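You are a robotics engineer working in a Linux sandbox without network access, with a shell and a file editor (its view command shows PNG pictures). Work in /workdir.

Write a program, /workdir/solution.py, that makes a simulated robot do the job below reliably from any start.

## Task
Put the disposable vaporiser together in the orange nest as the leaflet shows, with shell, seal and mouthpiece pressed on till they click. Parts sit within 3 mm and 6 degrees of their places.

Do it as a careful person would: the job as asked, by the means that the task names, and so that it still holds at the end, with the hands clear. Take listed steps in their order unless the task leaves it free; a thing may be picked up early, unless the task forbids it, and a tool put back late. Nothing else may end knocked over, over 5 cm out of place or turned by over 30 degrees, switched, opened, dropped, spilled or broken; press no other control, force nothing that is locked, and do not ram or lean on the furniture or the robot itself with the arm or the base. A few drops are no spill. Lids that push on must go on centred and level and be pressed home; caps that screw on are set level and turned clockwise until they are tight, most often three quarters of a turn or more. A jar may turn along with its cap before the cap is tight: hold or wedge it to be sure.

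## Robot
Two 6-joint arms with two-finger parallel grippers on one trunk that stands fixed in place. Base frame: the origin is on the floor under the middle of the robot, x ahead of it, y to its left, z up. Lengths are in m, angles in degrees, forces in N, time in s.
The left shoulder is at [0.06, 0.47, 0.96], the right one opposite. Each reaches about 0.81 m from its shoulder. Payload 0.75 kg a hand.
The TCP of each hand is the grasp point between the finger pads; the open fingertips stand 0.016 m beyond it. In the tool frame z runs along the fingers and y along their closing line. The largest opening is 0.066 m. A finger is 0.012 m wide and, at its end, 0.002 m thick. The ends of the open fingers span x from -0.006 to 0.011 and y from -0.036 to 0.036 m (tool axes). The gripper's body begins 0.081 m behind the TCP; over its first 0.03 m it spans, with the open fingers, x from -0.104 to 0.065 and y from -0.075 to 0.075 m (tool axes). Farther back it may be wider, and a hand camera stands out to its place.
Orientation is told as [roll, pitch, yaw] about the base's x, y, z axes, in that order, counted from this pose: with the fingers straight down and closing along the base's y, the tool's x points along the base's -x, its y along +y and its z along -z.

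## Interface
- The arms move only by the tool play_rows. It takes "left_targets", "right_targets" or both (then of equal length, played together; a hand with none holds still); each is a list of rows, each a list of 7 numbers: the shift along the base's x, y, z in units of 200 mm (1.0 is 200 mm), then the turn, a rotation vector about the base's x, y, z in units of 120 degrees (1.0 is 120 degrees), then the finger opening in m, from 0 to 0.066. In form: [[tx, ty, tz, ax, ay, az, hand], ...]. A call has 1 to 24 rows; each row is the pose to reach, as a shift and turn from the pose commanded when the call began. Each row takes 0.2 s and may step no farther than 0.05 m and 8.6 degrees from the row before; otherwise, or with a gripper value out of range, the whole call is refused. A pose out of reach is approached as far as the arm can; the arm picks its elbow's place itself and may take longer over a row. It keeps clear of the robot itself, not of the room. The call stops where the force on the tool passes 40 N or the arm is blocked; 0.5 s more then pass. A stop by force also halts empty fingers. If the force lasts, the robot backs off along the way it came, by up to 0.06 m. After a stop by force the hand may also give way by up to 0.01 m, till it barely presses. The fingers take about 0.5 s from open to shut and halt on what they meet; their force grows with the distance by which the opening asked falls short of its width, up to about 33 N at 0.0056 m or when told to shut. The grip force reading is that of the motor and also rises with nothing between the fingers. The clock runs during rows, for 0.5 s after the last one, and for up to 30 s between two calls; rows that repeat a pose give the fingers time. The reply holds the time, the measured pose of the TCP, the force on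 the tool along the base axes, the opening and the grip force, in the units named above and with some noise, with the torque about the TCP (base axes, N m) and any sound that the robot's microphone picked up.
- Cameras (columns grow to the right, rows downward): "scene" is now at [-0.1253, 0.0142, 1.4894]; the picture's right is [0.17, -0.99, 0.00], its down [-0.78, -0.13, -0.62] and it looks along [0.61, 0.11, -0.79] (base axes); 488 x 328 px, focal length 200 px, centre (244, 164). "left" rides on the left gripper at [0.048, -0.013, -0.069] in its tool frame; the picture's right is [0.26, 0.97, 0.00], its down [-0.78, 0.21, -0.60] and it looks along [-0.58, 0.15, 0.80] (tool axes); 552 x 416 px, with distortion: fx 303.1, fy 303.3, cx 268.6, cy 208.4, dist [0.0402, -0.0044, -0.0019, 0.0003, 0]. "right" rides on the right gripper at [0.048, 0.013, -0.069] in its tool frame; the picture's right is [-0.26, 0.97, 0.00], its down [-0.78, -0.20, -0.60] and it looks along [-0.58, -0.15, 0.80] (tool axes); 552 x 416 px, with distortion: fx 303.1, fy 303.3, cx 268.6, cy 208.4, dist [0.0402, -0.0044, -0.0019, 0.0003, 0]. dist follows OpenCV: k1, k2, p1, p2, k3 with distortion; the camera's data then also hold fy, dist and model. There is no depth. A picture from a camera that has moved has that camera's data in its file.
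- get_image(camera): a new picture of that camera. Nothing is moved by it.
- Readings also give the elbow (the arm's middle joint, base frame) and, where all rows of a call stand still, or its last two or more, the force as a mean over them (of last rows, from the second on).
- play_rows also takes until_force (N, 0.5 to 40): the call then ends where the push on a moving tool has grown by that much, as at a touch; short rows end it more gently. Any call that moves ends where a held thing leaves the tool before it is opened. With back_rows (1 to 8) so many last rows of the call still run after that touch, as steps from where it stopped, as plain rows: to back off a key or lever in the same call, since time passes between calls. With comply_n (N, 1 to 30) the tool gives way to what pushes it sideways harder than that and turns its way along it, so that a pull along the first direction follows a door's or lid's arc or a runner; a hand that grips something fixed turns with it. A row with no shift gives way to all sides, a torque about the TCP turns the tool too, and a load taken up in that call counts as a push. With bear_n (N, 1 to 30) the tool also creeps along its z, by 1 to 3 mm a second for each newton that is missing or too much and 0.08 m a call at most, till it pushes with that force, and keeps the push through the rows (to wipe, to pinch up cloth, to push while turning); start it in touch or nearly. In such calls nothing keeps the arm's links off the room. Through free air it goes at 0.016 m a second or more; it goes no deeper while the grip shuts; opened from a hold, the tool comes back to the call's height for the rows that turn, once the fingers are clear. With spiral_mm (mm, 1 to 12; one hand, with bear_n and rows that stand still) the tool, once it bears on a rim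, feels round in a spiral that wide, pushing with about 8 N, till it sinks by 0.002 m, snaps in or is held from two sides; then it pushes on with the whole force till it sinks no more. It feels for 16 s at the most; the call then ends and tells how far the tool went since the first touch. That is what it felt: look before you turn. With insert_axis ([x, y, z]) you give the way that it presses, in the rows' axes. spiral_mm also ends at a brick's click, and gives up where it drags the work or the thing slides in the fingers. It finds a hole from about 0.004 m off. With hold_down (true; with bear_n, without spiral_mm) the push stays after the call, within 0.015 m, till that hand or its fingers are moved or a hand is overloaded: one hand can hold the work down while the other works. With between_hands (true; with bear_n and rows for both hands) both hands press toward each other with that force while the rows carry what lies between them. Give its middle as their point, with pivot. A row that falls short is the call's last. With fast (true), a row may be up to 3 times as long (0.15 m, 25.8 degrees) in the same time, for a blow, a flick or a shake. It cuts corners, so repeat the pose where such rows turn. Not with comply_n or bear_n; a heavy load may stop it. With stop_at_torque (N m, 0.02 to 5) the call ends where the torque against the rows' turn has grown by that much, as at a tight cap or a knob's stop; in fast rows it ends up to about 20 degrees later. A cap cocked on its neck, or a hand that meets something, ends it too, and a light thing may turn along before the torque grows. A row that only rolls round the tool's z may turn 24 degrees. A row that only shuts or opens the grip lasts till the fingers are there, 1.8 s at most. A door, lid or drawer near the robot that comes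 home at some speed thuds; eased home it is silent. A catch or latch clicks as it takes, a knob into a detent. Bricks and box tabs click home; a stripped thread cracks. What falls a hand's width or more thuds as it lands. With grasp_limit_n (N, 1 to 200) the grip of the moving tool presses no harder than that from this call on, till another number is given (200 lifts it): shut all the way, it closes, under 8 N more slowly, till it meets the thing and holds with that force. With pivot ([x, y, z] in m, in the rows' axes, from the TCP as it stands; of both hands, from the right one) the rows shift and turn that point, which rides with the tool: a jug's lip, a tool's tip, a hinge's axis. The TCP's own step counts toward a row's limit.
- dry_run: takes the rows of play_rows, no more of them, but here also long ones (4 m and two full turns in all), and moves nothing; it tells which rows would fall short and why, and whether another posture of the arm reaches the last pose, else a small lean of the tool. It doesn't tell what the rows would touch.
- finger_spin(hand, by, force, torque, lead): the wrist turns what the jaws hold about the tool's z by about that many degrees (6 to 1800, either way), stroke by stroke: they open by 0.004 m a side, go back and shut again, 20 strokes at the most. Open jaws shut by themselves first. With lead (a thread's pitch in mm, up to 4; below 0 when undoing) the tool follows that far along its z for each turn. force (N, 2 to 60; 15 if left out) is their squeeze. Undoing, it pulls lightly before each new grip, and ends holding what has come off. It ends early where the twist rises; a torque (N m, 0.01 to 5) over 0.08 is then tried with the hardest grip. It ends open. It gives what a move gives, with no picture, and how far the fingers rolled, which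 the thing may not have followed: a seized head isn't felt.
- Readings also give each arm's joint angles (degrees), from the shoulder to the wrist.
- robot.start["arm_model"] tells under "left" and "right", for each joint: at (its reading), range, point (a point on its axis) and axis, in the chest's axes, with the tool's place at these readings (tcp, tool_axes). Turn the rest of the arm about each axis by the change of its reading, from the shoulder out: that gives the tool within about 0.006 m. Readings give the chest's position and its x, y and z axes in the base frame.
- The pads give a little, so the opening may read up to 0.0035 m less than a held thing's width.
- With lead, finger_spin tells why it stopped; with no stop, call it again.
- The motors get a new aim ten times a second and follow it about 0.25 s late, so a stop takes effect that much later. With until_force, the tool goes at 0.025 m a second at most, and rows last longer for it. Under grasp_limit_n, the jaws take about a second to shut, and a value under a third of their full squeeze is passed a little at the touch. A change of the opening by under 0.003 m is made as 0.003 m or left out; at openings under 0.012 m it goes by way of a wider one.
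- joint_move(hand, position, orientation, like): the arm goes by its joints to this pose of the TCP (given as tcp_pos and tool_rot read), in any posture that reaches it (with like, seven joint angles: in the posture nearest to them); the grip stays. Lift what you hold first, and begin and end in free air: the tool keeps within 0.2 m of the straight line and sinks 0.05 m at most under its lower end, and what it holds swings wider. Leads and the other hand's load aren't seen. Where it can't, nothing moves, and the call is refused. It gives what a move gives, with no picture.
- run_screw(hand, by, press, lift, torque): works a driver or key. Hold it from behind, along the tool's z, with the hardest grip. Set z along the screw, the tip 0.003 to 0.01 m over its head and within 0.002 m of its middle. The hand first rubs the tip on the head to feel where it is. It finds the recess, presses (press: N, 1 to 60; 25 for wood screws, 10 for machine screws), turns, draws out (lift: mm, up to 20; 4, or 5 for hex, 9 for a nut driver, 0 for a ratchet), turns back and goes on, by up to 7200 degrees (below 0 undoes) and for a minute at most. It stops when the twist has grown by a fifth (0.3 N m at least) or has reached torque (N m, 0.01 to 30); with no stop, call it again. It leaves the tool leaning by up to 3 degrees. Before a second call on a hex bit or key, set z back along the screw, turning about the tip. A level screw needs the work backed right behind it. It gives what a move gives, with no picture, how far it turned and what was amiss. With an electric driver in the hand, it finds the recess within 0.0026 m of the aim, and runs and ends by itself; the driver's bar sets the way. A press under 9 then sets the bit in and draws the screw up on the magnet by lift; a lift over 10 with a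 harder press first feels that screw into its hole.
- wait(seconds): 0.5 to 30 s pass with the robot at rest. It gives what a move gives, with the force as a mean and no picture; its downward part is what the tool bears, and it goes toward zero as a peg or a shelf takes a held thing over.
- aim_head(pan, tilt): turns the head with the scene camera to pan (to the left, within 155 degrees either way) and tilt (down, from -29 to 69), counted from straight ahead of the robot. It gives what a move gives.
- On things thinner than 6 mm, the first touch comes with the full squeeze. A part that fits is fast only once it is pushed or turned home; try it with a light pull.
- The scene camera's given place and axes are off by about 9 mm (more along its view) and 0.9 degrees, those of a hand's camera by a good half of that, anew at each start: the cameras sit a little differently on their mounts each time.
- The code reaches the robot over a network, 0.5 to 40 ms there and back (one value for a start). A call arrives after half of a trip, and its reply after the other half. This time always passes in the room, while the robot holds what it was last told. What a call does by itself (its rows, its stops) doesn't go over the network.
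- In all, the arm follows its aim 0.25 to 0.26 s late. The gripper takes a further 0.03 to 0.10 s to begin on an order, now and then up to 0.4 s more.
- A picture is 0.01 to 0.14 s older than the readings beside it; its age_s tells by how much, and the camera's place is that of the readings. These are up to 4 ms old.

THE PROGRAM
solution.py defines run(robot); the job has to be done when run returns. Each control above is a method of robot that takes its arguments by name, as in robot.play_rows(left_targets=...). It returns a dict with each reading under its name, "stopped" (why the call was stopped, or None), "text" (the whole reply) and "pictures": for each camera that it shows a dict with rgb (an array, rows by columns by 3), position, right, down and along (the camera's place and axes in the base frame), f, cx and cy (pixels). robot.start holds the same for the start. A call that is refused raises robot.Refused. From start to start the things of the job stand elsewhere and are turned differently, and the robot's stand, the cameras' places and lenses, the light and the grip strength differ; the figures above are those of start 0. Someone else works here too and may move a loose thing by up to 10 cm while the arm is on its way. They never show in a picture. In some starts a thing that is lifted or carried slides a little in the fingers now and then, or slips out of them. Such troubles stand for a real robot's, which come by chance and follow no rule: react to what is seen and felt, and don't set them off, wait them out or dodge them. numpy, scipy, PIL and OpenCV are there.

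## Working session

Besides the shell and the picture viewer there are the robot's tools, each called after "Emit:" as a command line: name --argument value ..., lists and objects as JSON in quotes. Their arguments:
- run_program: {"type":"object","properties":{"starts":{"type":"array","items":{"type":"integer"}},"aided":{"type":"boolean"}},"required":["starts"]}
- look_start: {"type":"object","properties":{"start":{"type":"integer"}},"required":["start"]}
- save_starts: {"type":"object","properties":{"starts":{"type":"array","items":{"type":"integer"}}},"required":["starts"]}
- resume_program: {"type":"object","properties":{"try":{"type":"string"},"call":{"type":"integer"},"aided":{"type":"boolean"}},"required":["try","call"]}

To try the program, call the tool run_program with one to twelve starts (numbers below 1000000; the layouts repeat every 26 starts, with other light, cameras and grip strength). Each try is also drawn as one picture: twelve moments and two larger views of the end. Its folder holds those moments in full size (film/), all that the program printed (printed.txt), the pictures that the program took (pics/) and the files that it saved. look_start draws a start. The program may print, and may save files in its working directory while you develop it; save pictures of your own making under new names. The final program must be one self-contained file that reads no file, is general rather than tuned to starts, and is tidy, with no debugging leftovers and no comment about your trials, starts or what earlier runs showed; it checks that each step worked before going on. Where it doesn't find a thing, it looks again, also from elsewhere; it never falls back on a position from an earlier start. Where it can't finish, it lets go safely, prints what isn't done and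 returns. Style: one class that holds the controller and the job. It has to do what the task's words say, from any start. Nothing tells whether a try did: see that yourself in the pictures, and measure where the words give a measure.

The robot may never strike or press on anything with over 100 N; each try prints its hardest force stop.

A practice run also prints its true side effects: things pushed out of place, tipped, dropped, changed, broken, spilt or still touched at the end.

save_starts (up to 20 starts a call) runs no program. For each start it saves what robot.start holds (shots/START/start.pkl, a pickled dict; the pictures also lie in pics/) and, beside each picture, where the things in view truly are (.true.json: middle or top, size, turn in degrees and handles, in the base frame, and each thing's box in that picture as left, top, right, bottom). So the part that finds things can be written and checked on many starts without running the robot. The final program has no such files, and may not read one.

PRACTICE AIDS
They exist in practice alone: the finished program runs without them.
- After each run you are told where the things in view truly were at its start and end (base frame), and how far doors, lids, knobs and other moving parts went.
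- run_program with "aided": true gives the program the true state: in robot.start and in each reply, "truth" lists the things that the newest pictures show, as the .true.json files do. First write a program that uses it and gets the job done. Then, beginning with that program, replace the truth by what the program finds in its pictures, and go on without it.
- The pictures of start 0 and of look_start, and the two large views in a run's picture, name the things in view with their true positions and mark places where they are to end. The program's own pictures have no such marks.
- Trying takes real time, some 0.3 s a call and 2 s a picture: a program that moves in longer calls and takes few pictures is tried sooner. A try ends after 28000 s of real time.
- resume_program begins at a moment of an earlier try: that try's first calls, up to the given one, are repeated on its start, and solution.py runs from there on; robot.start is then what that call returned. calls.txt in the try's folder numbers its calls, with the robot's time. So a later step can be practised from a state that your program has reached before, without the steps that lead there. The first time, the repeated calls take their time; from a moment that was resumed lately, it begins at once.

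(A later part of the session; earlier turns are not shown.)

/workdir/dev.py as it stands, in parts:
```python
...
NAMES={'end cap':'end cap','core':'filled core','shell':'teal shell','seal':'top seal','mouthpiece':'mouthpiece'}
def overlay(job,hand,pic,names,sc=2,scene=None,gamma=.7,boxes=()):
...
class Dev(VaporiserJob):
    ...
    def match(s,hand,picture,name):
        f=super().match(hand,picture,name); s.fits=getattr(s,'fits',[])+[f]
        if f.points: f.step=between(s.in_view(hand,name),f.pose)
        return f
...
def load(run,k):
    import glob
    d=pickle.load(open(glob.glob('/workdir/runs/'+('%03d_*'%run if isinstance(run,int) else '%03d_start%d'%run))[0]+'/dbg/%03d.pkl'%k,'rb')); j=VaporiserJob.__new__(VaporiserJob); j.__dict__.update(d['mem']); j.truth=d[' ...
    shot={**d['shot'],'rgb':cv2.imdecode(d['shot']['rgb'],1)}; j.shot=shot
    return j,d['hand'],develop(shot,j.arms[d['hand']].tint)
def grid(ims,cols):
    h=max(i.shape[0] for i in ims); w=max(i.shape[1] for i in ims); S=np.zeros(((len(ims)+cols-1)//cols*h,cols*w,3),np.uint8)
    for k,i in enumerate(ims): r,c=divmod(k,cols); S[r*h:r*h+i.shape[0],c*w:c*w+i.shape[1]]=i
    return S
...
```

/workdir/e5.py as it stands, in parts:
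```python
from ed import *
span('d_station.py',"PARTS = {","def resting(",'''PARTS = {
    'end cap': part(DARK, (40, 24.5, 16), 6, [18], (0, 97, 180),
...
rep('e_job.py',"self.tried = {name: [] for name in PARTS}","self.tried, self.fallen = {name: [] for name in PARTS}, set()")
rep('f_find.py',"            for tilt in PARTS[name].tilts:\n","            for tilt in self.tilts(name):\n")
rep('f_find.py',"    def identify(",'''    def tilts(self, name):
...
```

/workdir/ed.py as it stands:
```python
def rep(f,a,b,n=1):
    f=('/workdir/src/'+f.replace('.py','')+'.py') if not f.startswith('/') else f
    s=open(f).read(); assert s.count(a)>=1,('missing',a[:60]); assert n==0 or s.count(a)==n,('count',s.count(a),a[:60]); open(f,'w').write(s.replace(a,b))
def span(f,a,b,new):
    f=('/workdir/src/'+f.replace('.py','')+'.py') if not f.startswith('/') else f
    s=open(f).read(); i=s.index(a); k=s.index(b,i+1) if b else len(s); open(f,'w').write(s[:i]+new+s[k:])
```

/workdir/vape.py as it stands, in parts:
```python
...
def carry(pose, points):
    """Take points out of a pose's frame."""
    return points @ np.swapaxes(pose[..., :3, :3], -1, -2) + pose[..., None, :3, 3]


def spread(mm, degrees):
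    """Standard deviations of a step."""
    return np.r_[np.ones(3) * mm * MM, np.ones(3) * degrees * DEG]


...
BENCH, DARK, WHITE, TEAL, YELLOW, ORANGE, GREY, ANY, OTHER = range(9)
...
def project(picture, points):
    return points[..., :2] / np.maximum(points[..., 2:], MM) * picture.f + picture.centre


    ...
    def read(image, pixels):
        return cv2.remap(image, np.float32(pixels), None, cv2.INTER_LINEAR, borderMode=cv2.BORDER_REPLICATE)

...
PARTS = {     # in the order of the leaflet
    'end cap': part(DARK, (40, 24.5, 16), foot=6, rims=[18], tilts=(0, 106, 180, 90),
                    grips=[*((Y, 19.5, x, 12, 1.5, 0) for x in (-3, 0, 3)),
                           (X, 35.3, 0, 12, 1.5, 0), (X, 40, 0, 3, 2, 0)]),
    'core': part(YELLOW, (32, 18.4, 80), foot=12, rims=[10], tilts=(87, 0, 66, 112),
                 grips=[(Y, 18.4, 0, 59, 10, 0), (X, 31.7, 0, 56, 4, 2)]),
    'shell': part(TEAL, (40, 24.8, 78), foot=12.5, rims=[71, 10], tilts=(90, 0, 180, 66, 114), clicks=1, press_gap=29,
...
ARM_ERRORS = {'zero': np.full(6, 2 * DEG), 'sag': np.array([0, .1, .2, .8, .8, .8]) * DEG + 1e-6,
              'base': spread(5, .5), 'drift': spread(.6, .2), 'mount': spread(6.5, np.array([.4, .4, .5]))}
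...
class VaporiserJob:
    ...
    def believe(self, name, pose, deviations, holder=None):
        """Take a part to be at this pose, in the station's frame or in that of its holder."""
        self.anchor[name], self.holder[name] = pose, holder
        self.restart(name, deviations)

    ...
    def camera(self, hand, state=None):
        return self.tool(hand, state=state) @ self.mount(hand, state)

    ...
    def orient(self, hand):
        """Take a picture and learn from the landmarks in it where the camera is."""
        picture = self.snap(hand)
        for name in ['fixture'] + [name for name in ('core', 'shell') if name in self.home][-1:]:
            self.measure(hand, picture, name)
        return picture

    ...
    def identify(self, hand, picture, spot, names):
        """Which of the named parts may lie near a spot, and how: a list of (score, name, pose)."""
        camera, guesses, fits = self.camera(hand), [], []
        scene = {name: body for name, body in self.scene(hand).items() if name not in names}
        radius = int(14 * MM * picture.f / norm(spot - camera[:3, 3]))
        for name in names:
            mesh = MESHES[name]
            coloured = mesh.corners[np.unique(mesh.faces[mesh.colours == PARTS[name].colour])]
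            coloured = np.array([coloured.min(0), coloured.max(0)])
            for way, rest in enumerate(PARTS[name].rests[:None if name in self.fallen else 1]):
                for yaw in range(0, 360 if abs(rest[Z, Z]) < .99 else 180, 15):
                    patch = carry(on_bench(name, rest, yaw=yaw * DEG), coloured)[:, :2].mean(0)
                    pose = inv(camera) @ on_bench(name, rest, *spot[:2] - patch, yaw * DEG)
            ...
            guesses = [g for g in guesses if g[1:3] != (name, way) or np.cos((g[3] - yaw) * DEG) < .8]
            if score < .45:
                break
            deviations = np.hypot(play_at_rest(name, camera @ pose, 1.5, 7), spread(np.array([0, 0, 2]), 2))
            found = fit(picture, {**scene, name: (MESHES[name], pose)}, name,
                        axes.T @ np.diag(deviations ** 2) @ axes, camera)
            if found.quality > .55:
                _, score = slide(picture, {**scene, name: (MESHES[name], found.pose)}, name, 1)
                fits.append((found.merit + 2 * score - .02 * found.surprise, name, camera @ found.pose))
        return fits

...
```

```bash
cd /workdir; export OMP_NUM_THREADS=1 OPENBLAS_NUM_THREADS=1; python - <<'E'
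from ed import *
rep('d_station.py',"grips=[(Y, 18.4, 0, 59, 10, 0), (X, 31.7, 0, 56, 4, 2)]),","grips=[(Y, 18.4, 0, 59, 10, 0), (X, 31.7, 0, 56, 4, 2), (X, 31.7, 0, 44, 4, 4), (X, 28, 0, 26, 4, 4)]),")
E
./mk.sh; cp vape.py solution.py; awk 'length>120' vape.py; grep -n "31.7" vape.py; python sm.py 41; ./lg.sh 41 11 85 175 | cut -c1-170; echo; ./lg.sh 41 16 85 150 | cut -c1-170
```

```text
522:                 grips=[(Y, 18.4, 0, 59, 10, 0), (X, 31.7, 0, 56, 4, 2), (X, 31.7, 0, 44, 4, 4), (X, 28, 0, 26, 4, 4)]),
  3 s |endc:s.T!....<thud>Hs.T.xHs.T....d.Ls.T....d*Ls.T....I*(.L. |core:.T....H |endc:. |core:s.TxHs.T..!..I.(.L. |shel:s.T....<thud>H |core:. |shel:s.T....d!.Ls.T....I*(.(.L.P..<snap>. |seal:s.T....H |shel:. |seal:s.T....I.(.L.P..<snap>. |mout:s.T....H |seal:. |mout:s.T..!..I.(.L.P..<snap>. maxF13
 11 s |endc:s.T....Hs.T...*Hd.Ls.T....d.Ls.T....I.(.L. |core:.T....H |endc:x. |core:s.T....I.(.L. |shel:s.T....H |core:. |shel:s.T....d.Ls.T....I.(.(.L.P..<snap>. |seal:s.T....<thud>H |shel:. |seal:s.T....d.Ls.T....d.Ls.T....I.(.L.P..<snap>. |mout:s.T....H |seal:. |mout:s.T....d.Ls.T...*HI*HI.(.L.P*.<snap>. maxF13
 16 s |endc:s.T....<thud>Hs.T..x.d.Ls!.T....I.(.L. |core:.T....H |endc:. |core:s.T....d.Ls.T....I.(.L. |shel:s.T....H |core:. |shel:s.T....I.(.(.oL.P..<snap>. |seal:s.T....<thud>H |shel:. |seal:s.T....d.Ls.T....I.(.L.P..<snap>. |mout:s.T....<thud>H |seal:. |mout:s.T....I.(.L.P..<snap>. maxF14
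HITCH c87 pic30 test drop of the end cap
LOCATE end cap c87 t231 pic30 None at [-97 -24 77.9] tilt45
SEARCH c87 t231 pic30 
 pic31 c92 l end cap ok n120 q0.58 m0.35 s2.0 [1.2 0.2 1 -0.5 0.4 -1.6] ERR [0 0.9 -0.3] y1 t180
FALLEN end cap true [-109 -5 8.] yaw-84 tilt0 ERR [0 0.9 -0.3] y1 t180
 grasp left lean30 w40 q[69 36 99 -42 47 108.]
TAKE end cap c92 t246 pic31 None at [-109 -4.1 7.7] tilt180
 pic32 c95 l end cap ok n140 q0.44 m0.29 s4.6 [-0.2 -1.9 -0.4 -0.2 -0.5 0.5] || n140 q0.49 m0.29 s0.9 [-0.1 -1.3 -2.4 0.4 -2.4 0.9] ERR [-0.5 0.4 -1.2] y1 t180
 pic33 c97 l end cap ok n157 q0.44 m0.25 s1.6 [-0.3 0.2 -0.2 -0.2 -0.2 0.] || n156 q0.64 m0.28 s2.9 [-2.8 -0.5 2.4 0.1 0.4 0.3] ERR [-0.5 0.2 -1.1] y1 t180
 pic34 c99 l end cap ok n173 q0.53 m0.24 s4.4 [-0.4 0.4 1.3 0.4 0.3 0.2] || n172 q0.20 m0.30 s1.5 [-2.1 2.8 6.5 0.5 -0.4 0.1] ERR [0.1 0.3 -1.1] y1 t180
 pic35 c103 l end cap ok n115 q0.76 m0.61 s8.2 [-0.8 2.4 -3.4 6.6 1.4 2.8] || *n132 q0.84 m0.69 s2.1 [0.3 -5.1 2.6 -3.6 -0.8 1.] ERR [5.7 0.8 -2.] y0 t103
HITCH c103 pic35 the end cap has slid in the fingers
PUT_DOWN end cap c103 t279 pic35 left at [-103.3 -4.2 36.] tilt105
 CARRY end cap z 57 97 36 rows21
 pic36 c106 l end cap ok n130 q0.83 m0.72 s0.9 [0 -0.1 0.1 -0.2 0.6 0.2] || n131 q0.84 m0.73 s0.5 [0 -0.2 0.2 -0.2 1.5 0.4] ERR [3.3 -5.1 -3.1] y1 t103
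LET_GO end cap c111 t303 pic36 left at [-114.5 -200.3 10.3] tilt106
LOCATE end cap c113 t307 pic36 None at [-115 -200 11.4] tilt106
SEARCH c113 t307 pic36 
 pic37 c119 r end cap ok n102 q0.97 m0.60 s1.0 [0.3 -0.1 -0.1 0.1 0.4 0.4] ERR [-1.6 -1.6 0.] y1 t0
FALLEN end cap true [-118 -195 8.] yaw-151 tilt0 ERR [-1.6 -1.6 0.] y1 t0
 grasp right lean0 w20 q[56 31 101 -1 46 27.]
TAKE end cap c119 t324 pic37 None at [-119.6 -196.6 8.] tilt0
 pic38 c122 r end cap ok n111 q0.67 m0.58 s1.7 [0.1 0.2 0.1 0.7 -0.4 0.2] || n111 q0.67 m0.59 s1.5 [0.1 0.2 0.2 0.7 -0.5 0.4] ERR [-1.2 -1.5 0.] y1 t0
 pic39 c124 r end cap ok n109 q0.88 m0.70 s1.5 [0 -0.3 0.1 0.5 -0.3 0.1] || n109 q0.87 m0.69 s1.4 [0 -0.3 0.1 0.6 -0.4 0.1] ERR [-1.2 -1.4 -0.] y0 t1
 pic40 c126 r end cap ok n111 q0.87 m0.67 s1.4 [0 0.3 0 0.2 -0.3 0.1] || n111 q0.88 m0.67 s0.8 [0 0.4 0 0.3 -0.3 0.1] ERR [-1 -1.4 0.] y0 t1
 pic41 c130 r end cap ok n77 q1.00 m0.56 s1.0 [0 0.3 0.8 -0.5 -0.4 0.] || n74 q0.99 m0.55 s0.4 [0 0.3 0.9 -0.6 -0.4 0.] ERR [-0.8 -1 -0.9] y0 t1
PUT_DOWN end cap c130 t354 pic41 right at [-118.8 -196 37.1] tilt1
 CARRY end cap z 55 75 33 rows18
 pic42 c132 r end cap ok n75 q1.00 m0.44 s0.7 [0 0 0 -0.2 0 0.1] || n75 q0.85 m0.45 s1.0 [0.2 -0.3 1 -4.6 -1.3 1.1] ERR [0 -0.5 0.6] y0 t-1
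LET_GO end cap c137 t368 pic42 right at [-150.4 -60.4 8.5] tilt0
LOCATE end cap c139 t371 pic42 None at [-150 -60 8.] tilt0
SEARCH c139 t371 pic42 
 pic43 c145 l end cap ok n98 q0.95 m0.60 s2.2 [-0.2 0.2 -1.1 0.4 -0.4 -0.2] ERR [0.5 0.1 0.3] y-0 t0
FALLEN end cap true [-151 -60 8.] yaw-90 tilt0 ERR [0.5 0.1 0.3] y-0 t0
 grasp left lean0 w20 q[63 42 80 1 58 -26.]
TAKE end cap c145 t389 pic43 None at [-150.5 -59.9 8.3] tilt0
 pic44 c148 l end cap ok n106 q0.99 m0.60 s1.0 [0.2 0.3 -0.2 0.4 0.1 -0.] || n106 q0.99 m0.60 s1.0 [0.2 0.2 -0.2 0.4 0.1 -0.1] ERR [0.5 0.1 0.3] y-0 t0
 pic45 c150 l end cap ok n106 q0.98 m0.63 s1.1 [0.1 0.2 0 0.3 0 -0.3] || n106 q0.98 m0.64 s0.7 [0.2 0.2 0 0.3 0.1 -0.3] ERR [0.6 0 0.4] y0 t0
 pic46 c152 l end cap ok n104 q0.96 m0.62 s0.8 [-0.2 0 0 0.2 0 -0.] || n104 q0.97 m0.62 s0.5 [-0.2 0 0 0.2 0 -0.1] ERR [0.5 0 0.4] y0 t0
 pic47 c156 l end cap ok n74 q1.00 m0.61 s0.5 [0 0.4 0.1 0 0.3 0.] || n74 q1.00 m0.61 s0.3 [0 0.4 0.1 0 0.3 0.1] ERR [0.4 0.3 -0.1] y0 t0
INSERT end cap c156 t422 pic47 left at [-149.6 -60.7 39.9] tilt0
 CARRY end cap z 59 80 47 rows12
 pic48 c158 l end cap ok n62 q0.76 m0.51 s0.6 [0 0 0.1 0.2 0 -0.] || n60 q0.75 m0.51 s0.1 [0 0 0.1 0.4 -0.1 -0.] ERR [-0.1 0 -0.3] y0 t0
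PASS_RIM end cap c158 t427 pic48 left at [-0.1 0 47.7] tilt0
 pic49 c160 l end cap ok n72 q0.75 m0.52 s0.6 [0 0 0 0.2 0.1 0.1] || n72 q0.72 m0.52 s0.1 [0 0 -0.1 0.3 0.2 0.1] ERR [0 0.2 0.2] y-0 t1
LET_GO end cap c171 t443 pic49 left at [0.7 -0.6 14.2] tilt0
LOCATE end cap c173 t448 pic49 None at [0 0 14.] tilt0

 [c86 play_rows] heard: thud
HITCH c87 pic30 test drop of the end cap
LOCATE end cap c87 t248 pic30 None at [-86.8 140.8 129.4] tilt27
SEARCH c87 t248 pic30 
 pic32 c92 l end cap ok n82 q0.82 m0.62 s1.3 [-0.4 -1.7 2.2 4.9 0.4 0.5] ERR [-0.8 0.2 -5.] y-0 t161
FALLEN end cap true [-31 84 10.] yaw128 tilt12 ERR [-0.8 0.2 -5.] y-0 t161
 grasp left lean27 w40 q[53 34 101 -35 48 120.]
TAKE end cap c92 t259 pic32 None at [-31.8 84.2 5.] tilt173
 pic33 c95 l end cap ok n141 q0.57 m0.42 s3.0 [0.6 2.2 -0.8 -1.8 2.1 4.4] || n113 q0.63 m0.50 s3.8 [-2.4 -2.1 13.8 -5.8 -4.2 2.] ERR [-1.5 1.1 -2.9] y-0 t165
 pic34 c97 l end cap ok n162 q0.43 m0.40 s3.8 [-0.4 0.3 -0.4 -1.4 0.1 0.2] || n146 q0.60 m0.49 s3.5 [-3.2 -2.3 11.8 -8.2 4.7 0.6] ERR [-1.4 0.9 -2.5] y0 t166
 pic35 c99 l end cap BAD n165 q0.33 m0.33 s1.8 [-0.1 -0.3 0.2 0.4 0.2 0.2] || n159 q0.50 m0.48 s3.1 [-2.7 -0.8 11.6 -7.9 -2.4 -1.5] ERR [-1.4 0.8 -2.5] y0 t166
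 pic36 c103 l end cap ok n90 q0.79 m0.59 s6.0 [0.1 2.9 -4 -0.9 1.3 5.2] ERR [-3.1 -1.1 0.8] y-3 t164
PUT_DOWN end cap c103 t287 pic36 left at [-34.1 83.9 40.8] tilt174
 CARRY end cap z 66 146 36 rows31
 pic37 c107 l end cap ok n120 q0.76 m0.37 s0.4 [0 0 0 -0.1 0.2 -0.1] || n118 q0.81 m0.62 s3.0 [-1.5 0.1 -3 3.1 3.9 0.4] ERR [1 0.9 4.6] y1 t39
LET_GO end cap c110 t307 pic37 left at [-113.1 258.4 18.1] tilt106
LOCATE end cap c112 t310 pic37 None at [-115 260 11.4] tilt106
SEARCH c112 t310 pic37 
 pic38 c115 l fixture BAD n7 q0.35 m0.92 s0.4 [0.4 0 0 0 0.1 -0.]
 pic38 c115 l end cap ok n99 q0.99 m0.72 s1.2 [0.1 0.2 -0.7 -0.3 -0.1 -0.1] ERR [-0.1 0.5 0.1] y0 t0
FALLEN end cap true [-106 270 8.] yaw-32 tilt0 ERR [-0.1 0.5 0.1] y0 t0
 grasp left lean0 w20 q[23 14 133 3 34 -7.]
TAKE end cap c115 t314 pic38 None at [-106.1 270.5 8.1] tilt0
 pic39 c118 l end cap ok n102 q0.78 m0.62 s2.0 [-0.4 -0.1 -0.1 0.9 -0.1 0.1] || n102 q0.78 m0.63 s1.9 [-0.4 -0.1 -0.1 0.9 -0.2 0.2] ERR [0 0.3 0.1] y0 t1
 pic40 c120 l end cap ok n106 q0.84 m0.59 s1.9 [0.1 0.1 -0.4 0.7 0 0.] || n106 q0.84 m0.59 s1.9 [0.1 0.1 -0.5 0.8 -0.1 0.] ERR [-0.1 0.2 0.2] y0 t1
 pic41 c122 l end cap ok n103 q0.80 m0.61 s1.6 [0 -0.2 -0.3 0.5 0 0.1] || n103 q0.80 m0.61 s1.4 [0 -0.2 -0.4 0.6 0 0.1] ERR [-0.3 0.2 0.3] y0 t1
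 pic42 c126 l end cap ok n72 q0.93 m0.51 s2.1 [-0.5 1.7 1.1 -0.2 0 -0.1] || n72 q0.94 m0.51 s0.7 [-0.5 1.7 1.1 -0.3 0 -0.1] ERR [-0.6 -0.4 -0.7] y0 t1
INSERT end cap c126 t337 pic42 left at [-105.6 269.6 36.3] tilt1
 CARRY end cap z 54 140 47 rows34
 pic43 c129 l end cap ok n71 q0.77 m0.48 s0.8 [0 0 0 -0.3 0.2 0.1] || n71 q0.77 m0.49 s0.3 [0 0 0 -0.5 0.6 0.3] ERR [0 0 0.6] y-0 t-1
PASS_RIM end cap c129 t347 pic43 left at [1 -1 47.6] tilt0
 pic44 c131 l end cap ok n72 q0.75 m0.48 s0.6 [0 0 0 -0.2 0.2 -0.] || n76 q0.79 m0.47 s0.3 [0.1 0 0 -0.5 0.7 0.4] ERR [-0.1 0.4 1.] y-0 t-1
LET_GO end cap c141 t362 pic44 left at [0.4 -0.2 14.6] tilt0
LOCATE end cap c143 t365 pic44 None at [0 0 14.] tilt0
 pic45 c146 l end cap ok n67 q0.54 m0.53 s1.0 [0.4 0.1 0 -0.3 -0.4 0.] || n67 q0.55 m0.52 s0.2 [0.4 0.1 0 -0.6 -0.5 0.1] ERR [0.2 -0.2 0.2] y-0 t0
CK core call 146 clock 371
LOCATE core c146 t371 pic45 None at [-10 130 46.] tilt0
 pic46 c149 l core ok n191 q0.81 m0.67 s1.1 [-0.1 -0.1 0 -0.1 0.8 0.] || n197 q0.81 m0.68 s0.2 [-0.1 -0.1 0.2 0 1 0.1] ERR [0.1 -0.1 -0.] y0 t1
 grasp left lean1 w18 q[35 29 94 2 59 -52.]
TAKE core c149 t381 pic46 None at [-9.9 129.9 46.] tilt1
```

```bash
cd /workdir; export OMP_NUM_THREADS=1 OPENBLAS_NUM_THREADS=1; cat src/c_vision.py
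```

```text
# ---------------------------------------------------------------- pictures
# A scene maps names to (mesh, pose in the camera's frame).

def edge_directions(image):
    """The way that edges run at each pixel, as a vector of twice their angle that is long where they are clear."""
    across, down = (np.atleast_3d(cv2.Sobel(image, cv2.CV_32F, *order)) / 8 for order in [(1, 0), (0, 1)])
    vectors = np.dstack([(across ** 2 - down ** 2).sum(2), (2 * across * down).sum(2)])
    return cv2.GaussianBlur(vectors / ((across ** 2 + down ** 2).sum(2, keepdims=True) + 36), (0, 0), 1.2)


def develop(shot, tint):
    """Undistort a picture and tell for each pixel how well it matches each colour."""
    f, (height, width) = shot['f'], shot['rgb'].shape[:2]
    lens = np.array([[f, 0, shot['cx']], [0, shot.get('fy', f), shot['cy']], [0, 0, 1]])
    ideal = np.array([[f, 0, shot['cx']], [0, f, shot['cy']], [0, 0, 1]])
    maps = cv2.initUndistortRectifyMap(lens, np.array(shot.get('dist', np.zeros(5)), float), None, ideal,
                                       (width, height), cv2.CV_32FC1)
    rgb = cv2.remap(shot['rgb'] / np.float32(tint), *maps, cv2.INTER_CUBIC, borderMode=cv2.BORDER_REPLICATE)
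    rgb = cv2.GaussianBlur(rgb.clip(0, 250), (0, 0), .7)
    red, blue = (np.log((rgb[..., k] + 6) / (rgb[..., 1] + 6)) for k in (0, 2))
    bright = rgb.max(2)

    def over(value, limit, softness):
        return .5 + .5 * np.tanh((value - limit) / softness)

    grey = over(red, -.2, .08) * over(.22, red, .06) * over(blue, -.25, .08)
    dark = over(21, np.ptp(rgb, axis=2), 8) * over(115, bright, 30)
    teal = over(-.25, red, .12) * over(blue, -.02, .035)
    match = [over(-.17, red, .08) * (1 - teal), dark, grey * over(bright, 80, 24), teal,
             over(red, -.12, .08) * over(.26, red, .06) * over(-.24, blue, .08),
             over(red, .22, .06) * over(-.3 * red, blue, .08), grey * over(bright, 45, 20), np.full_like(red, .5)]
    return Record(f=f, centre=ideal[:2, 2], size=np.array([width, height]), rgb=rgb, match=np.float32(match),
                  directions=edge_directions(rgb))


def project(picture, points):
    return points[..., :2] / np.maximum(points[..., 2:], MM) * picture.f + picture.centre


def rays(picture, pixels):
    return np.c_[(pixels - picture.centre) / picture.f, np.ones(len(pixels))]


def cast(scene, directions):
    """Depth, name, colour and surface normal of what each ray meets first."""
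    low, high = directions[:, :2].min(0), directions[:, :2].max(0)
    planes, names, colours, normals = [], [], [], []
    for name, (mesh, pose) in scene.items():
        t = carry(pose, mesh.corners)[mesh.faces]
        flat = t[..., :2] / np.maximum(t[..., 2:], MM)
        sides = np.cross(t[:, [1, 2, 0]], t[:, [2, 0, 1]])
        volume = (sides[:, 0] * t[:, 0]).sum(1)
        k = (volume < -1e-13) & (flat.max(1) > low).all(1) & (flat.min(1) < high).all(1) & (t[..., Z].max(1) > 0)
        planes.append(sides[k] / volume[k, None, None])
        names += [name] * k.sum()
        colours.append(mesh.colours[k])
        normals.append(mesh.normals[k] @ pose[:3, :3].T)
    planes, directions = np.float32(np.concatenate(planes + [np.zeros((1, 3, 3))])), np.float32(directions.T)
    a, b, c = (planes[:, k] @ directions for k in range(3))
    nearness = np.where((a >= 0) & (b >= 0) & (c >= 0), a + b + c, 0)
    nearness[-1] = 1e-3
    hit = nearness.argmax(0)
    return (1 / nearness[hit, np.arange(len(hit))], np.array(names + ['bench'])[hit],
            np.concatenate(colours + [[BENCH]])[hit], np.vstack(normals + [np.zeros(3)])[hit])


def visible_edges(picture, scene, name, camera):
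    """Points on those edges of a body that ought to show, with the colours on their two sides."""
    mesh, pose = scene[name]
    corners = carry(pose, mesh.corners)
    facing = (((mesh.normals @ pose[:3, :3].T) * corners[mesh.faces[:, 0]]).sum(1) < 0)[mesh.sides]
    ends = corners[mesh.ends[(facing[:, 0] != facing[:, 1]) | (mesh.sharp & facing[:, 0])]]
    ends = ends[ends[..., Z].min(1) > .01]
    along = np.diff(project(picture, ends), axis=1)[:, 0]
    length = norm(along, axis=1) + 1e-9
    marks = np.arange(1, length.sum(), np.clip(length.sum() / 500, 2, 6))
    edge = np.searchsorted(np.cumsum(length), marks)
    rest = ((np.cumsum(length)[edge] - marks) / length[edge])[:, None]
    weights = np.c_[rest, 1 - rest] / ends[edge, :, Z]
    points = (ends[edge] * weights[..., None]).sum(1) / weights.sum(1, keepdims=True)
    pixels, across = project(picture, points), (along / length[:, None])[edge, ::-1] * [1, -1]
    inside = (pixels > 4).all(1) & (pixels < picture.size - 5).all(1)
    if inside.sum() < 20:
        return None
    points, pixels, across = points[inside], pixels[inside], across[inside]
    probes = np.vstack([pixels + step * across for step in (-2.2, -.3, 0, .3, 2.2)])
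    depth, names, colour, normal = cast(scene, rays(picture, probes))
    sight = rays(picture, probes) @ camera[:3, :3].T
    ahead = camera[X, 3] - camera[Z, 3] * sight[:, X] / np.minimum(sight[:, Z], -1e-6)
    colour[(colour == BENCH) & ((ahead < BENCH_FRONT) | (ahead > BENCH_BACK))] = OTHER
    depth, names, colour, light = (value.reshape(5, -1) for value in (depth, names, colour, normal @ camera[Z, :3]))
    fold = light[3] - light[1]
    shaded = (np.abs(fold) > .25) & (np.abs(light[0] - light[1]) < .25) & (np.abs(light[3] - light[4]) < .25)
    k = ((depth[1:4].max(0) > points[:, Z] - .4 * MM) & (depth[2] > points[:, Z] - .6 * MM)
         & (names[[1, 3]] == name).any(0) & (colour[0] == colour[1]) & (colour[3] == colour[4])
         & ((colour[0] != colour[4]) | shaded))
    if name == 'fingers':
        k &= (carry(inv(pose), points)[:, Z] > -18 * MM) & (colour[0] != colour[4])
    if k.sum() < 20:
        return None
    colour[(colour == WHITE) & (light < .6) & (colour[0] != colour[4])] = GREY
    points, across = points[k], across[k]
    pull = np.c_[across, -(across * points[:, :2]).sum(1) / points[:, Z]] * picture.f / points[:, 2:]
    return Record(pixels=pixels[k], across=across, before=colour[0, k], after=colour[4, k], fold=fold[k],
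                  rate=np.c_[pull, np.cross(points - pose[:3, 3], pull)])


def edge_candidates(picture, edges, radius):
    """For each edge point, the offsets and merits of the best steps in the picture across it."""
    def read(image, pixels):
        return cv2.remap(image, np.float32(pixels), None, cv2.INTER_LINEAR, borderMode=cv2.BORDER_REPLICATE)

    offsets = np.arange(-radius - 2, radius + 2.1, .5)
    line = edges.pixels[:, None] + offsets[:, None] * edges.across[:, None]
    along = edges.across[:, None, ::-1] * [1, -1]
    profile = np.mean([read(picture.rgb, line + k * along) for k in (-1.2, 0, 1.2)], 0)
    change = profile[:, 4:-2] - profile[:, 2:-4]
    slope = norm(change, axis=2)
    left, here, right = slope[:, :-2], slope[:, 1:-1], slope[:, 2:]
    peak = (here > left) & (here >= right)
    offsets = offsets[4:-4] + peak * .25 * (left - right) / np.minimum(left - 2 * here + right, -1e-6)
    match, point = np.array([read(layer, line) for layer in picture.match]), np.arange(len(line))
    match = np.concatenate([match, [.4 - .4 * match[np.minimum(edges.before, edges.after), point]]])
    agree = (match[edges.before, point, :-8] + .12) * (match[edges.after, point, 8:] + .12)
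    plain = (edges.before == edges.after)[:, None]
    agree *= ~plain | (change[:, 1:-1].sum(2) * edges.fold[:, None] > 0)
    here = here * np.where(plain & (edges.before == DARK)[:, None], 2, 1)
    merit = peak * np.clip((here - 1.5) / 9, 0, 1) * np.minimum(2 * agree, 1) * (1 - .4 * np.exp(-here / 25))
    best = np.argsort(-merit, axis=1)[:, :5]
    return np.take_along_axis(offsets, best, 1), np.take_along_axis(merit, best, 1)


def paint(picture, scene):
    """The colour that each pixel ought to have."""
    triangles, colours = [], []
    for mesh, pose in scene.values():
        t = carry(pose, mesh.corners)[mesh.faces]
        k = (((mesh.normals @ pose[:3, :3].T) * t[:, 0]).sum(1) < 0) & (t[..., Z].min(1) > .005)
        triangles.append(t[k])
        colours.append(mesh.colours[k])
    triangles, colours = np.concatenate(triangles), np.concatenate(colours)
    pixels = np.int32(np.round(project(picture, triangles) * 16))
    image = np.zeros(picture.size[::-1], np.uint8)
    for k in np.lexsort((-norm(triangles.mean(1), axis=1), colours == ORANGE)):
        cv2.fillConvexPoly(image, pixels[k], int(colours[k]), shift=4)
    return image


def slide(picture, scene, name, radius):
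    """The shift in pixels at which a body's colours and outline fit the picture best, and how well."""
    colours = paint(picture, {name: scene[name]})
    near = cv2.dilate(np.uint8(colours > 0), np.ones((9, 9), np.uint8))
    x, y, width, height = cv2.boundingRect(near)
    if not width:
        return np.zeros(2), 0.

    def window(image, beyond):
        framed = cv2.copyMakeBorder(image, *[radius] * 4, cv2.BORDER_CONSTANT, value=beyond)
        return np.float32(framed[y:y + height + 2 * radius, x:x + width + 2 * radius])

    hidden = window(paint(picture, {'fingers': scene['fingers']}), 0) > 0
    hidden &= name != 'fingers'
    colours, near = colours[y:y + height, x:x + width], near[y:y + height, x:x + width] > 0
    borders = edge_directions(np.float32(colours) * 50)
    score = cv2.matchTemplate(window(picture.directions, 0) * ~hidden[..., None], borders, cv2.TM_CCORR)
    score *= .5 / (norm(borders, axis=2).sum() + 1)
    for colour in np.unique(colours):
        layer = picture.match[colour] if colour else 1 - picture.match[np.bincount(colours[colours > 0]).argmax()]
        score += .5 / near.sum() * cv2.matchTemplate(np.where(hidden, np.float32(.4), window(layer, .4)),
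                                                     np.float32(near & (colours == colour)), cv2.TM_CCORR)
    row, column = np.unravel_index(score.argmax(), score.shape)
    return np.array([column, row]) - radius, score.max()


def fit(picture, scene, name, covariance, camera):
    """Fit a body's edges to the picture, near its pose in the scene."""
    mesh, expected = scene[name]
    prior, step, random = inv(covariance), np.zeros(6), np.random.default_rng(0)
    edges = visible_edges(picture, scene, name, camera)
    unseen = Record(points=0, quality=0., merit=0., surprise=0.)
    if edges is None:
        return unseen
    stages = [(14, (4, 3, 2, 2, 1.5), 50), (8, (2.5, 2, 1.5, 1, 1), 25), (4, (1.5, 1, 1), 8), (3, (1, .8, .8), 1)]
    blur = np.mean((edges.rate @ covariance * edges.rate).sum(1)) ** .5
    if blur > 4:
        moved, _ = slide(picture, scene, name, int(min(4 * blur, 110)))
        step = np.linalg.solve(edges.rate.T @ edges.rate / 50 + prior, edges.rate.T @ edges.across @ moved / 50)
        stages.insert(0, (28, (8, 6, 4, 3, 2, 2), 80))
    for radius, widths, tries in stages:
        edges = visible_edges(picture, {**scene, name: (mesh, nudge(expected, step))}, name, camera)
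        if edges is None:
            return unseen
        offsets, merits = edge_candidates(picture, edges, radius)
        rate, trust = edges.rate, 1.2 * min(1, 200 / len(offsets))
        scatter = inv(prior + rate.T @ rate / len(rate) / (radius / 5) ** 2)
        moves = random.normal(size=(tries, 6)) @ np.linalg.cholesky(scatter).T
        moves[0] = 0
        for width in widths:
            misses = offsets - (moves @ rate.T)[..., None]
            support = merits * np.exp(-.5 * (misses / width) ** 2)
            misses = np.take_along_axis(misses, support.argmax(2)[..., None], 2)[..., 0]
            support = support.max(2)
            weights = trust * support / width ** 2
            score = trust * support.sum(1) - .5 * ((step + moves) @ prior * (step + moves)).sum(1)
            information = rate.T * weights[:, None] @ rate
            gradient = weights * misses @ rate - (step + moves) @ prior
            moves += np.linalg.solve(information + prior, gradient[..., None])[..., 0]
        step = step + moves[score.argmax()]
    contrast = (edges.before != edges.after) * np.where(np.maximum(edges.before, edges.after) == OTHER, .4, 1)
    noise = inv(information[0] + np.diag(spread(200, 200) ** -2))
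    return Record(pose=nudge(expected, step), beyond=noise @ prior @ step, noise=noise, points=contrast.sum(),
                  quality=(support[0] > .2) @ contrast / max(contrast.sum(), 20), merit=support[0].mean(),
                  surprise=(step @ prior @ step) ** .5)
```

```bash
cd /workdir; export OMP_NUM_THREADS=1 OPENBLAS_NUM_THREADS=1; cat > idc.py <<'E'
from dev import *
ims=[]
for st,k in[(11,31),(11,33),(16,32),(3,32)]:
    j,h,pic=load((41,st),k); j.holder.pop('end cap',None); j.fallen.add('end cap')
    t=j.truth['end cap']; spot=np.array(t['centre'])-j.true_station[:3,3]
    fits=j.identify(h,pic,spot,['end cap']); fits.sort(key=lambda f:-f[0])
    print(st,k,'true',t['tilt'],t['yaw'],[(round(f[0],2),int(np.degrees(np.arccos(f[2][2,2].clip(-1,1))))) for f in fits])
    c=project(pic,carry(inv(j.camera(h)),spot[None]))[0]
    for f in [None]+fits[:2]:
        if f: j.believe('end cap',f[2],spread(1,1))
        im=overlay(j,h,pic,['end cap'] if f else [],2,gamma=.5); x,y=np.int32(c*2); im=np.pad(im,((120,120),(120,120),(0,0)))[y:y+240,x:x+240]; ims.append(im)
    while len(ims)%3: ims.append(np.zeros_like(ims[0]))
cv2.imwrite('v/a.png',grid(ims,3))
E
python idc.py
```

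```text
11 31 true 0 -84.0 [(np.float64(1.94), 178), (np.float64(1.91), 1), (np.float64(1.53), 107), (np.float64(1.32), 105)]
11 33 true 0 -84.0 [(np.float64(2.03), 2), (np.float64(1.95), 2), (np.float64(1.83), 109), (np.float64(1.8), 77), (np.float64(1.76), 108), (np.float64(1.66), 171), (np.float64(1.54), 170)]
16 32 true 12 128.0 [(np.float64(2.09), 178), (np.float64(2.02), 7), (np.float64(1.85), 112), (np.float64(1.77), 84), (np.float64(1.75), 122), (np.float64(1.73), 89), (np.float64(1.72), 80), (np.float64(1.71), 106), (np.float64(1.68), 96), (np.float64(1.68), 92)]
3 32 true 106 142.0 []
```

View /workdir/v/a.png

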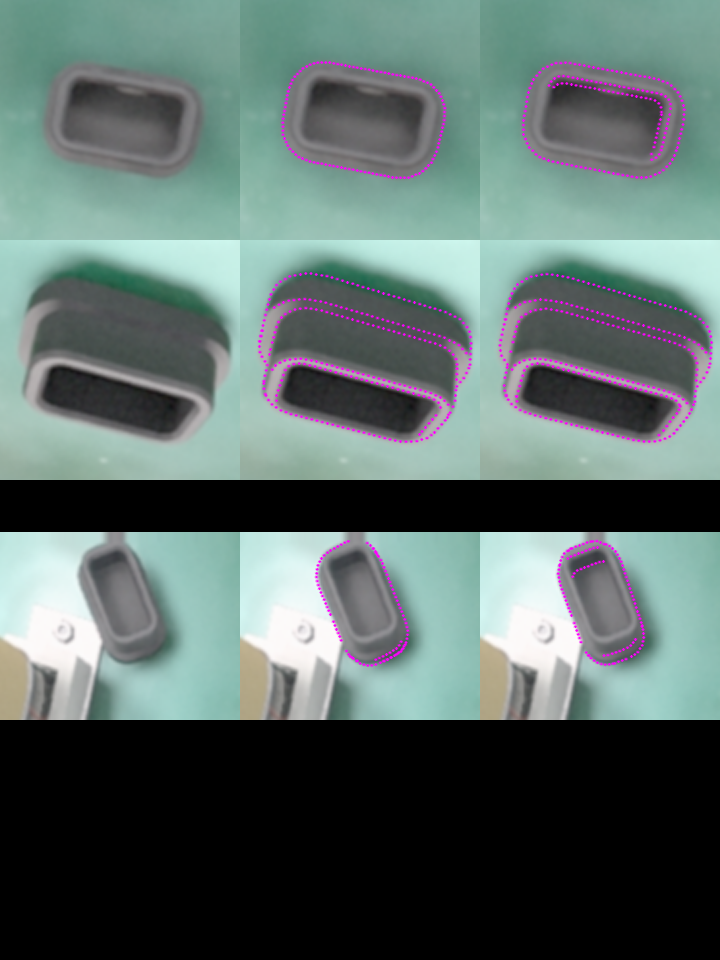

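```bash
cd /workdir; export OMP_NUM_THREADS=1 OPENBLAS_NUM_THREADS=1; grep -H "^FALLEN" runs/*/log.txt | awk '{print}' | sed 's/runs\///; s/\/log.txt:FALLEN//' | grep -E "end cap|seal" | awk '!s[$1 $2 $3 $(NF-6)]++' | grep -o "^[0-9]*_start[0-9]* .*tilt[0-9]*" | awk '{print $1,$2,$NF}' | sort | uniq -c | awk '{printf "%s %s %s; ", $2,$3,$4}'
```

```text
024_start14 end tilt106; 024_start22 end tilt180; 024_start24 end tilt0; 024_start24 seal tilt180; 024_start7 end tilt0; 028_start0 end tilt0; 028_start0 seal tilt0; 028_start13 end tilt0; 028_start17 end tilt0; 028_start17 seal tilt90; 028_start21 end tilt0; 028_start21 seal tilt49; 028_start4 end tilt0; 028_start4 seal tilt0; 028_start4 seal tilt90; 028_start9 end tilt0; 028_start9 seal tilt0; 028_start9 seal tilt90; 041_start11 end tilt0; 041_start11 seal tilt90; 041_start16 end tilt0; 041_start16 end tilt12; 041_start16 seal tilt0; 041_start3 end tilt0; 041_start3 end tilt106; 041_start3 seal tilt0; 
```

```bash
cd /workdir; export OMP_NUM_THREADS=1 OPENBLAS_NUM_THREADS=1; cat > idm.py <<'E'
from dev import *
import glob,re
rows=[]
for f in sorted(glob.glob('runs/0*/log.txt')):
    L=open(f).read().split('\n'); run,st=map(int,re.findall(r'runs/(\d+)_start(\d+)',f)[0])
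    if run<24: continue
    for i,l in enumerate(L):
        m=re.match(r'FALLEN (end cap|seal|mouthpiece|core|shell) true',l)
        if not m: continue
        n=m.group(1); p=re.match(r'\s+pic(\d+) c\d+ \w '+n,L[i-1])
        if not p: continue
        try: j,h,pic=load((run,st),int(p.group(1)))
        except Exception as e: continue
        if j.covariance.shape[0]!=6*(2*len(ARM_ERRORS)+1+len(PARTS)): continue
        j.holder.pop(n,None); j.fallen.add(n); j.snap=lambda hand:pic; j.orient(h)
        t=j.truth[NAMES[n]]; spot=np.array(t['centre'])-j.true_station[:3,3]
        if n not in('end cap','seal','mouthpiece'): continue
        fits=j.identify(h,pic,spot,[n]); fits.sort(key=lambda f:-f[0])
        T=[(f[0],int(np.degrees(np.arccos(f[2][2,2].clip(-1,1))))) for f in fits]
        good=[s for s,a in T if abs(a-t['tilt'])<20]; bad=[(s,a) for s,a in T if abs(a-t['tilt'])>=20]
        v=spot-j.camera(h)[:3,3]
        print(run,st,n,'tilt%d'%t['tilt'],'slant%.0f'%np.degrees(np.arccos(-v[2]/norm(v))),'good %.2f'%max(good or [0]),'bad %.2f@%d'%max(bad or [(0,0)]),'<<<' if max(good or [0])<max(bad or [(0,0)])[0]+.1 else '',flush=True)
E
timeout 560 python idm.py
```

```text
24 14 end cap tilt106 slant15 good 2.08 bad 1.78@178 
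24 22 end cap tilt180 slant8 good 2.25 bad 1.95@1 
24 24 end cap tilt0 slant3 good 1.77 bad 1.74@177 <<<
24 24 seal tilt180 slant19 good 2.10 bad 2.07@92 <<<
24 7 end cap tilt0 slant4 good 1.88 bad 1.82@176 <<<
24 7 end cap tilt0 slant6 good 2.00 bad 1.86@178 
28 0 end cap tilt0 slant7 good 1.64 bad 1.51@179 
28 0 seal tilt0 slant22 good 2.39 bad 2.30@175 <<<
28 0 mouthpiece tilt113 slant9 good 2.02 bad 1.73@88 
28 0 mouthpiece tilt113 slant5 good 1.93 bad 1.66@92 
28 13 end cap tilt0 slant7 good 1.91 bad 1.71@177 
28 17 end cap tilt0 slant18 good 1.94 bad 1.77@179 
28 17 seal tilt90 slant11 good 2.28 bad 1.92@4 
28 17 seal tilt90 slant6 good 2.47 bad 1.82@179 
28 17 seal tilt0 slant4 good 2.55 bad 2.32@179 
28 17 mouthpiece tilt113 slant19 good 1.94 bad 0.00@0 
28 17 mouthpiece tilt113 slant6 good 2.17 bad 1.99@89 
28 21 end cap tilt0 slant11 good 2.02 bad 1.87@179 
28 21 end cap tilt0 slant6 good 1.79 bad 1.72@177 <<<
28 21 seal tilt49 slant30 good 0.00 bad 1.97@132 <<<
28 21 seal tilt90 slant9 good 2.40 bad 1.80@140 
28 21 seal tilt0 slant5 good 2.55 bad 2.33@177 
28 21 mouthpiece tilt114 slant27 good 1.93 bad 1.57@90 
28 21 mouthpiece tilt113 slant6 good 2.09 bad 1.89@93 
28 4 end cap tilt0 slant7 good 2.12 bad 2.05@178 <<<
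28 4 seal tilt90 slant42 good 2.22 bad 1.96@172 
28 4 seal tilt90 slant6 good 2.46 bad 1.82@1 
28 4 seal tilt0 slant7 good 2.58 bad 2.21@175 
28 4 mouthpiece tilt113 slant26 good 1.89 bad 1.60@89 
28 4 mouthpiece tilt113 slant8 good 2.00 bad 1.57@0 
28 9 end cap tilt0 slant11 good 2.06 bad 2.00@179 <<<
28 9 seal tilt90 slant27 good 2.32 bad 2.09@175 
28 9 seal tilt0 slant7 good 2.61 bad 2.22@176 
28 9 mouthpiece tilt113 slant8 good 2.10 bad 1.96@87 
41 11 end cap tilt0 slant4 good 1.91 bad 1.94@178 <<<
41 11 end cap tilt0 slant8 good 2.00 bad 1.92@178 <<<
41 11 end cap tilt0 slant7 good 1.99 bad 1.87@178 
41 11 seal tilt90 slant17 good 2.34 bad 1.81@5 
41 11 seal tilt90 slant6 good 2.47 bad 1.73@178 
41 11 seal tilt0 slant6 good 2.70 bad 2.28@179 
41 11 mouthpiece tilt113 slant23 good 1.69 bad 0.00@0 
41 11 mouthpiece tilt113 slant8 good 1.97 bad 1.75@92 
41 16 end cap tilt12 slant22 good 2.05 bad 2.10@178 <<<
41 16 end cap tilt0 slant11 good 2.25 bad 2.12@177 
41 16 seal tilt0 slant38 good 2.28 bad 2.25@91 <<<
41 16 seal tilt0 slant8 good 2.63 bad 2.29@173 
41 16 mouthpiece tilt113 slant8 good 1.81 bad 0.00@0 
41 3 end cap tilt106 slant54 good 1.72 bad 0.00@0 
41 3 end cap tilt106 slant6 good 1.95 bad 1.38@1 
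41 3 end cap tilt106 slant7 good 1.64 bad 0.00@0 
41 3 end cap tilt0 slant6 good 1.89 bad 1.82@177 <<<
41 3 seal tilt0 slant7 good 2.57 bad 2.28@175 
41 3 mouthpiece tilt0 slant7 good 2.12 bad 1.37@94 
```

```bash
cd /workdir; export OMP_NUM_THREADS=1 OPENBLAS_NUM_THREADS=1; python - <<'E'
from ed import *
rep('f_find.py','''"""Which of the named parts may lie near a spot, and how: a list of (score, name, pose)."""''','''"""Which of the named parts may lie near a spot, and how: a list of (score, name, pose).

        Where a picture leaves it open, a part is taken to lie the way that it was laid out.
        """''')
rep('f_find.py',"fits.append((found.merit + 2 * score - .02 * found.surprise, name, camera @ found.pose))","score = found.merit + 2 * score - .02 * found.surprise - .08 * (way > 0)\n                fits.append((score, name, camera @ found.pose))")
E
./mk.sh; cp vape.py solution.py; timeout 560 python idm.py | grep -E "<<<|tilt(180|106|90|49)"
```

```text
24 14 end cap tilt106 slant15 good 2.00 bad 1.70@178 
24 22 end cap tilt180 slant8 good 2.17 bad 1.95@1 
24 24 seal tilt180 slant19 good 2.02 bad 2.01@1 <<<
28 17 seal tilt90 slant11 good 2.20 bad 1.92@4 
28 17 seal tilt90 slant6 good 2.39 bad 1.74@179 
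28 21 seal tilt49 slant30 good 0.00 bad 1.89@132 <<<
28 21 seal tilt90 slant9 good 2.32 bad 1.72@140 
28 4 seal tilt90 slant42 good 2.14 bad 1.88@172 
28 4 seal tilt90 slant6 good 2.38 bad 1.82@1 
28 9 seal tilt90 slant27 good 2.24 bad 2.01@175 
41 11 end cap tilt0 slant4 good 1.91 bad 1.86@178 <<<
41 11 seal tilt90 slant17 good 2.26 bad 1.81@5 
41 11 seal tilt90 slant6 good 2.39 bad 1.65@178 
41 16 end cap tilt12 slant22 good 2.05 bad 2.02@178 <<<
41 3 end cap tilt106 slant54 good 1.64 bad 0.00@0 
41 3 end cap tilt106 slant6 good 1.87 bad 1.38@1 
41 3 end cap tilt106 slant7 good 1.56 bad 0.00@0 
```

```bash
cd /workdir; export OMP_NUM_THREADS=1 OPENBLAS_NUM_THREADS=1; python - <<'E'
from ed import *
rep('f_find.py',"Where a picture leaves it open, a part is taken to lie the way that it was laid out.","The inner edges of a dark part are faint, so in doubt it is taken to lie the way up that it was laid out.")
rep('f_find.py',"- .08 * (way > 0)","- .08 * (way > 0 and PARTS[name].colour == DARK)")
E
./mk.sh; cp vape.py solution.py; awk 'length>120' vape.py; python -m pyflakes solution.py 2>/dev/null; cp solution.py final_c.py; cp -r src src_042; md5sum solution.py
```

```text
dffa691345ed3e41e23b377b6192c793  solution.py
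```

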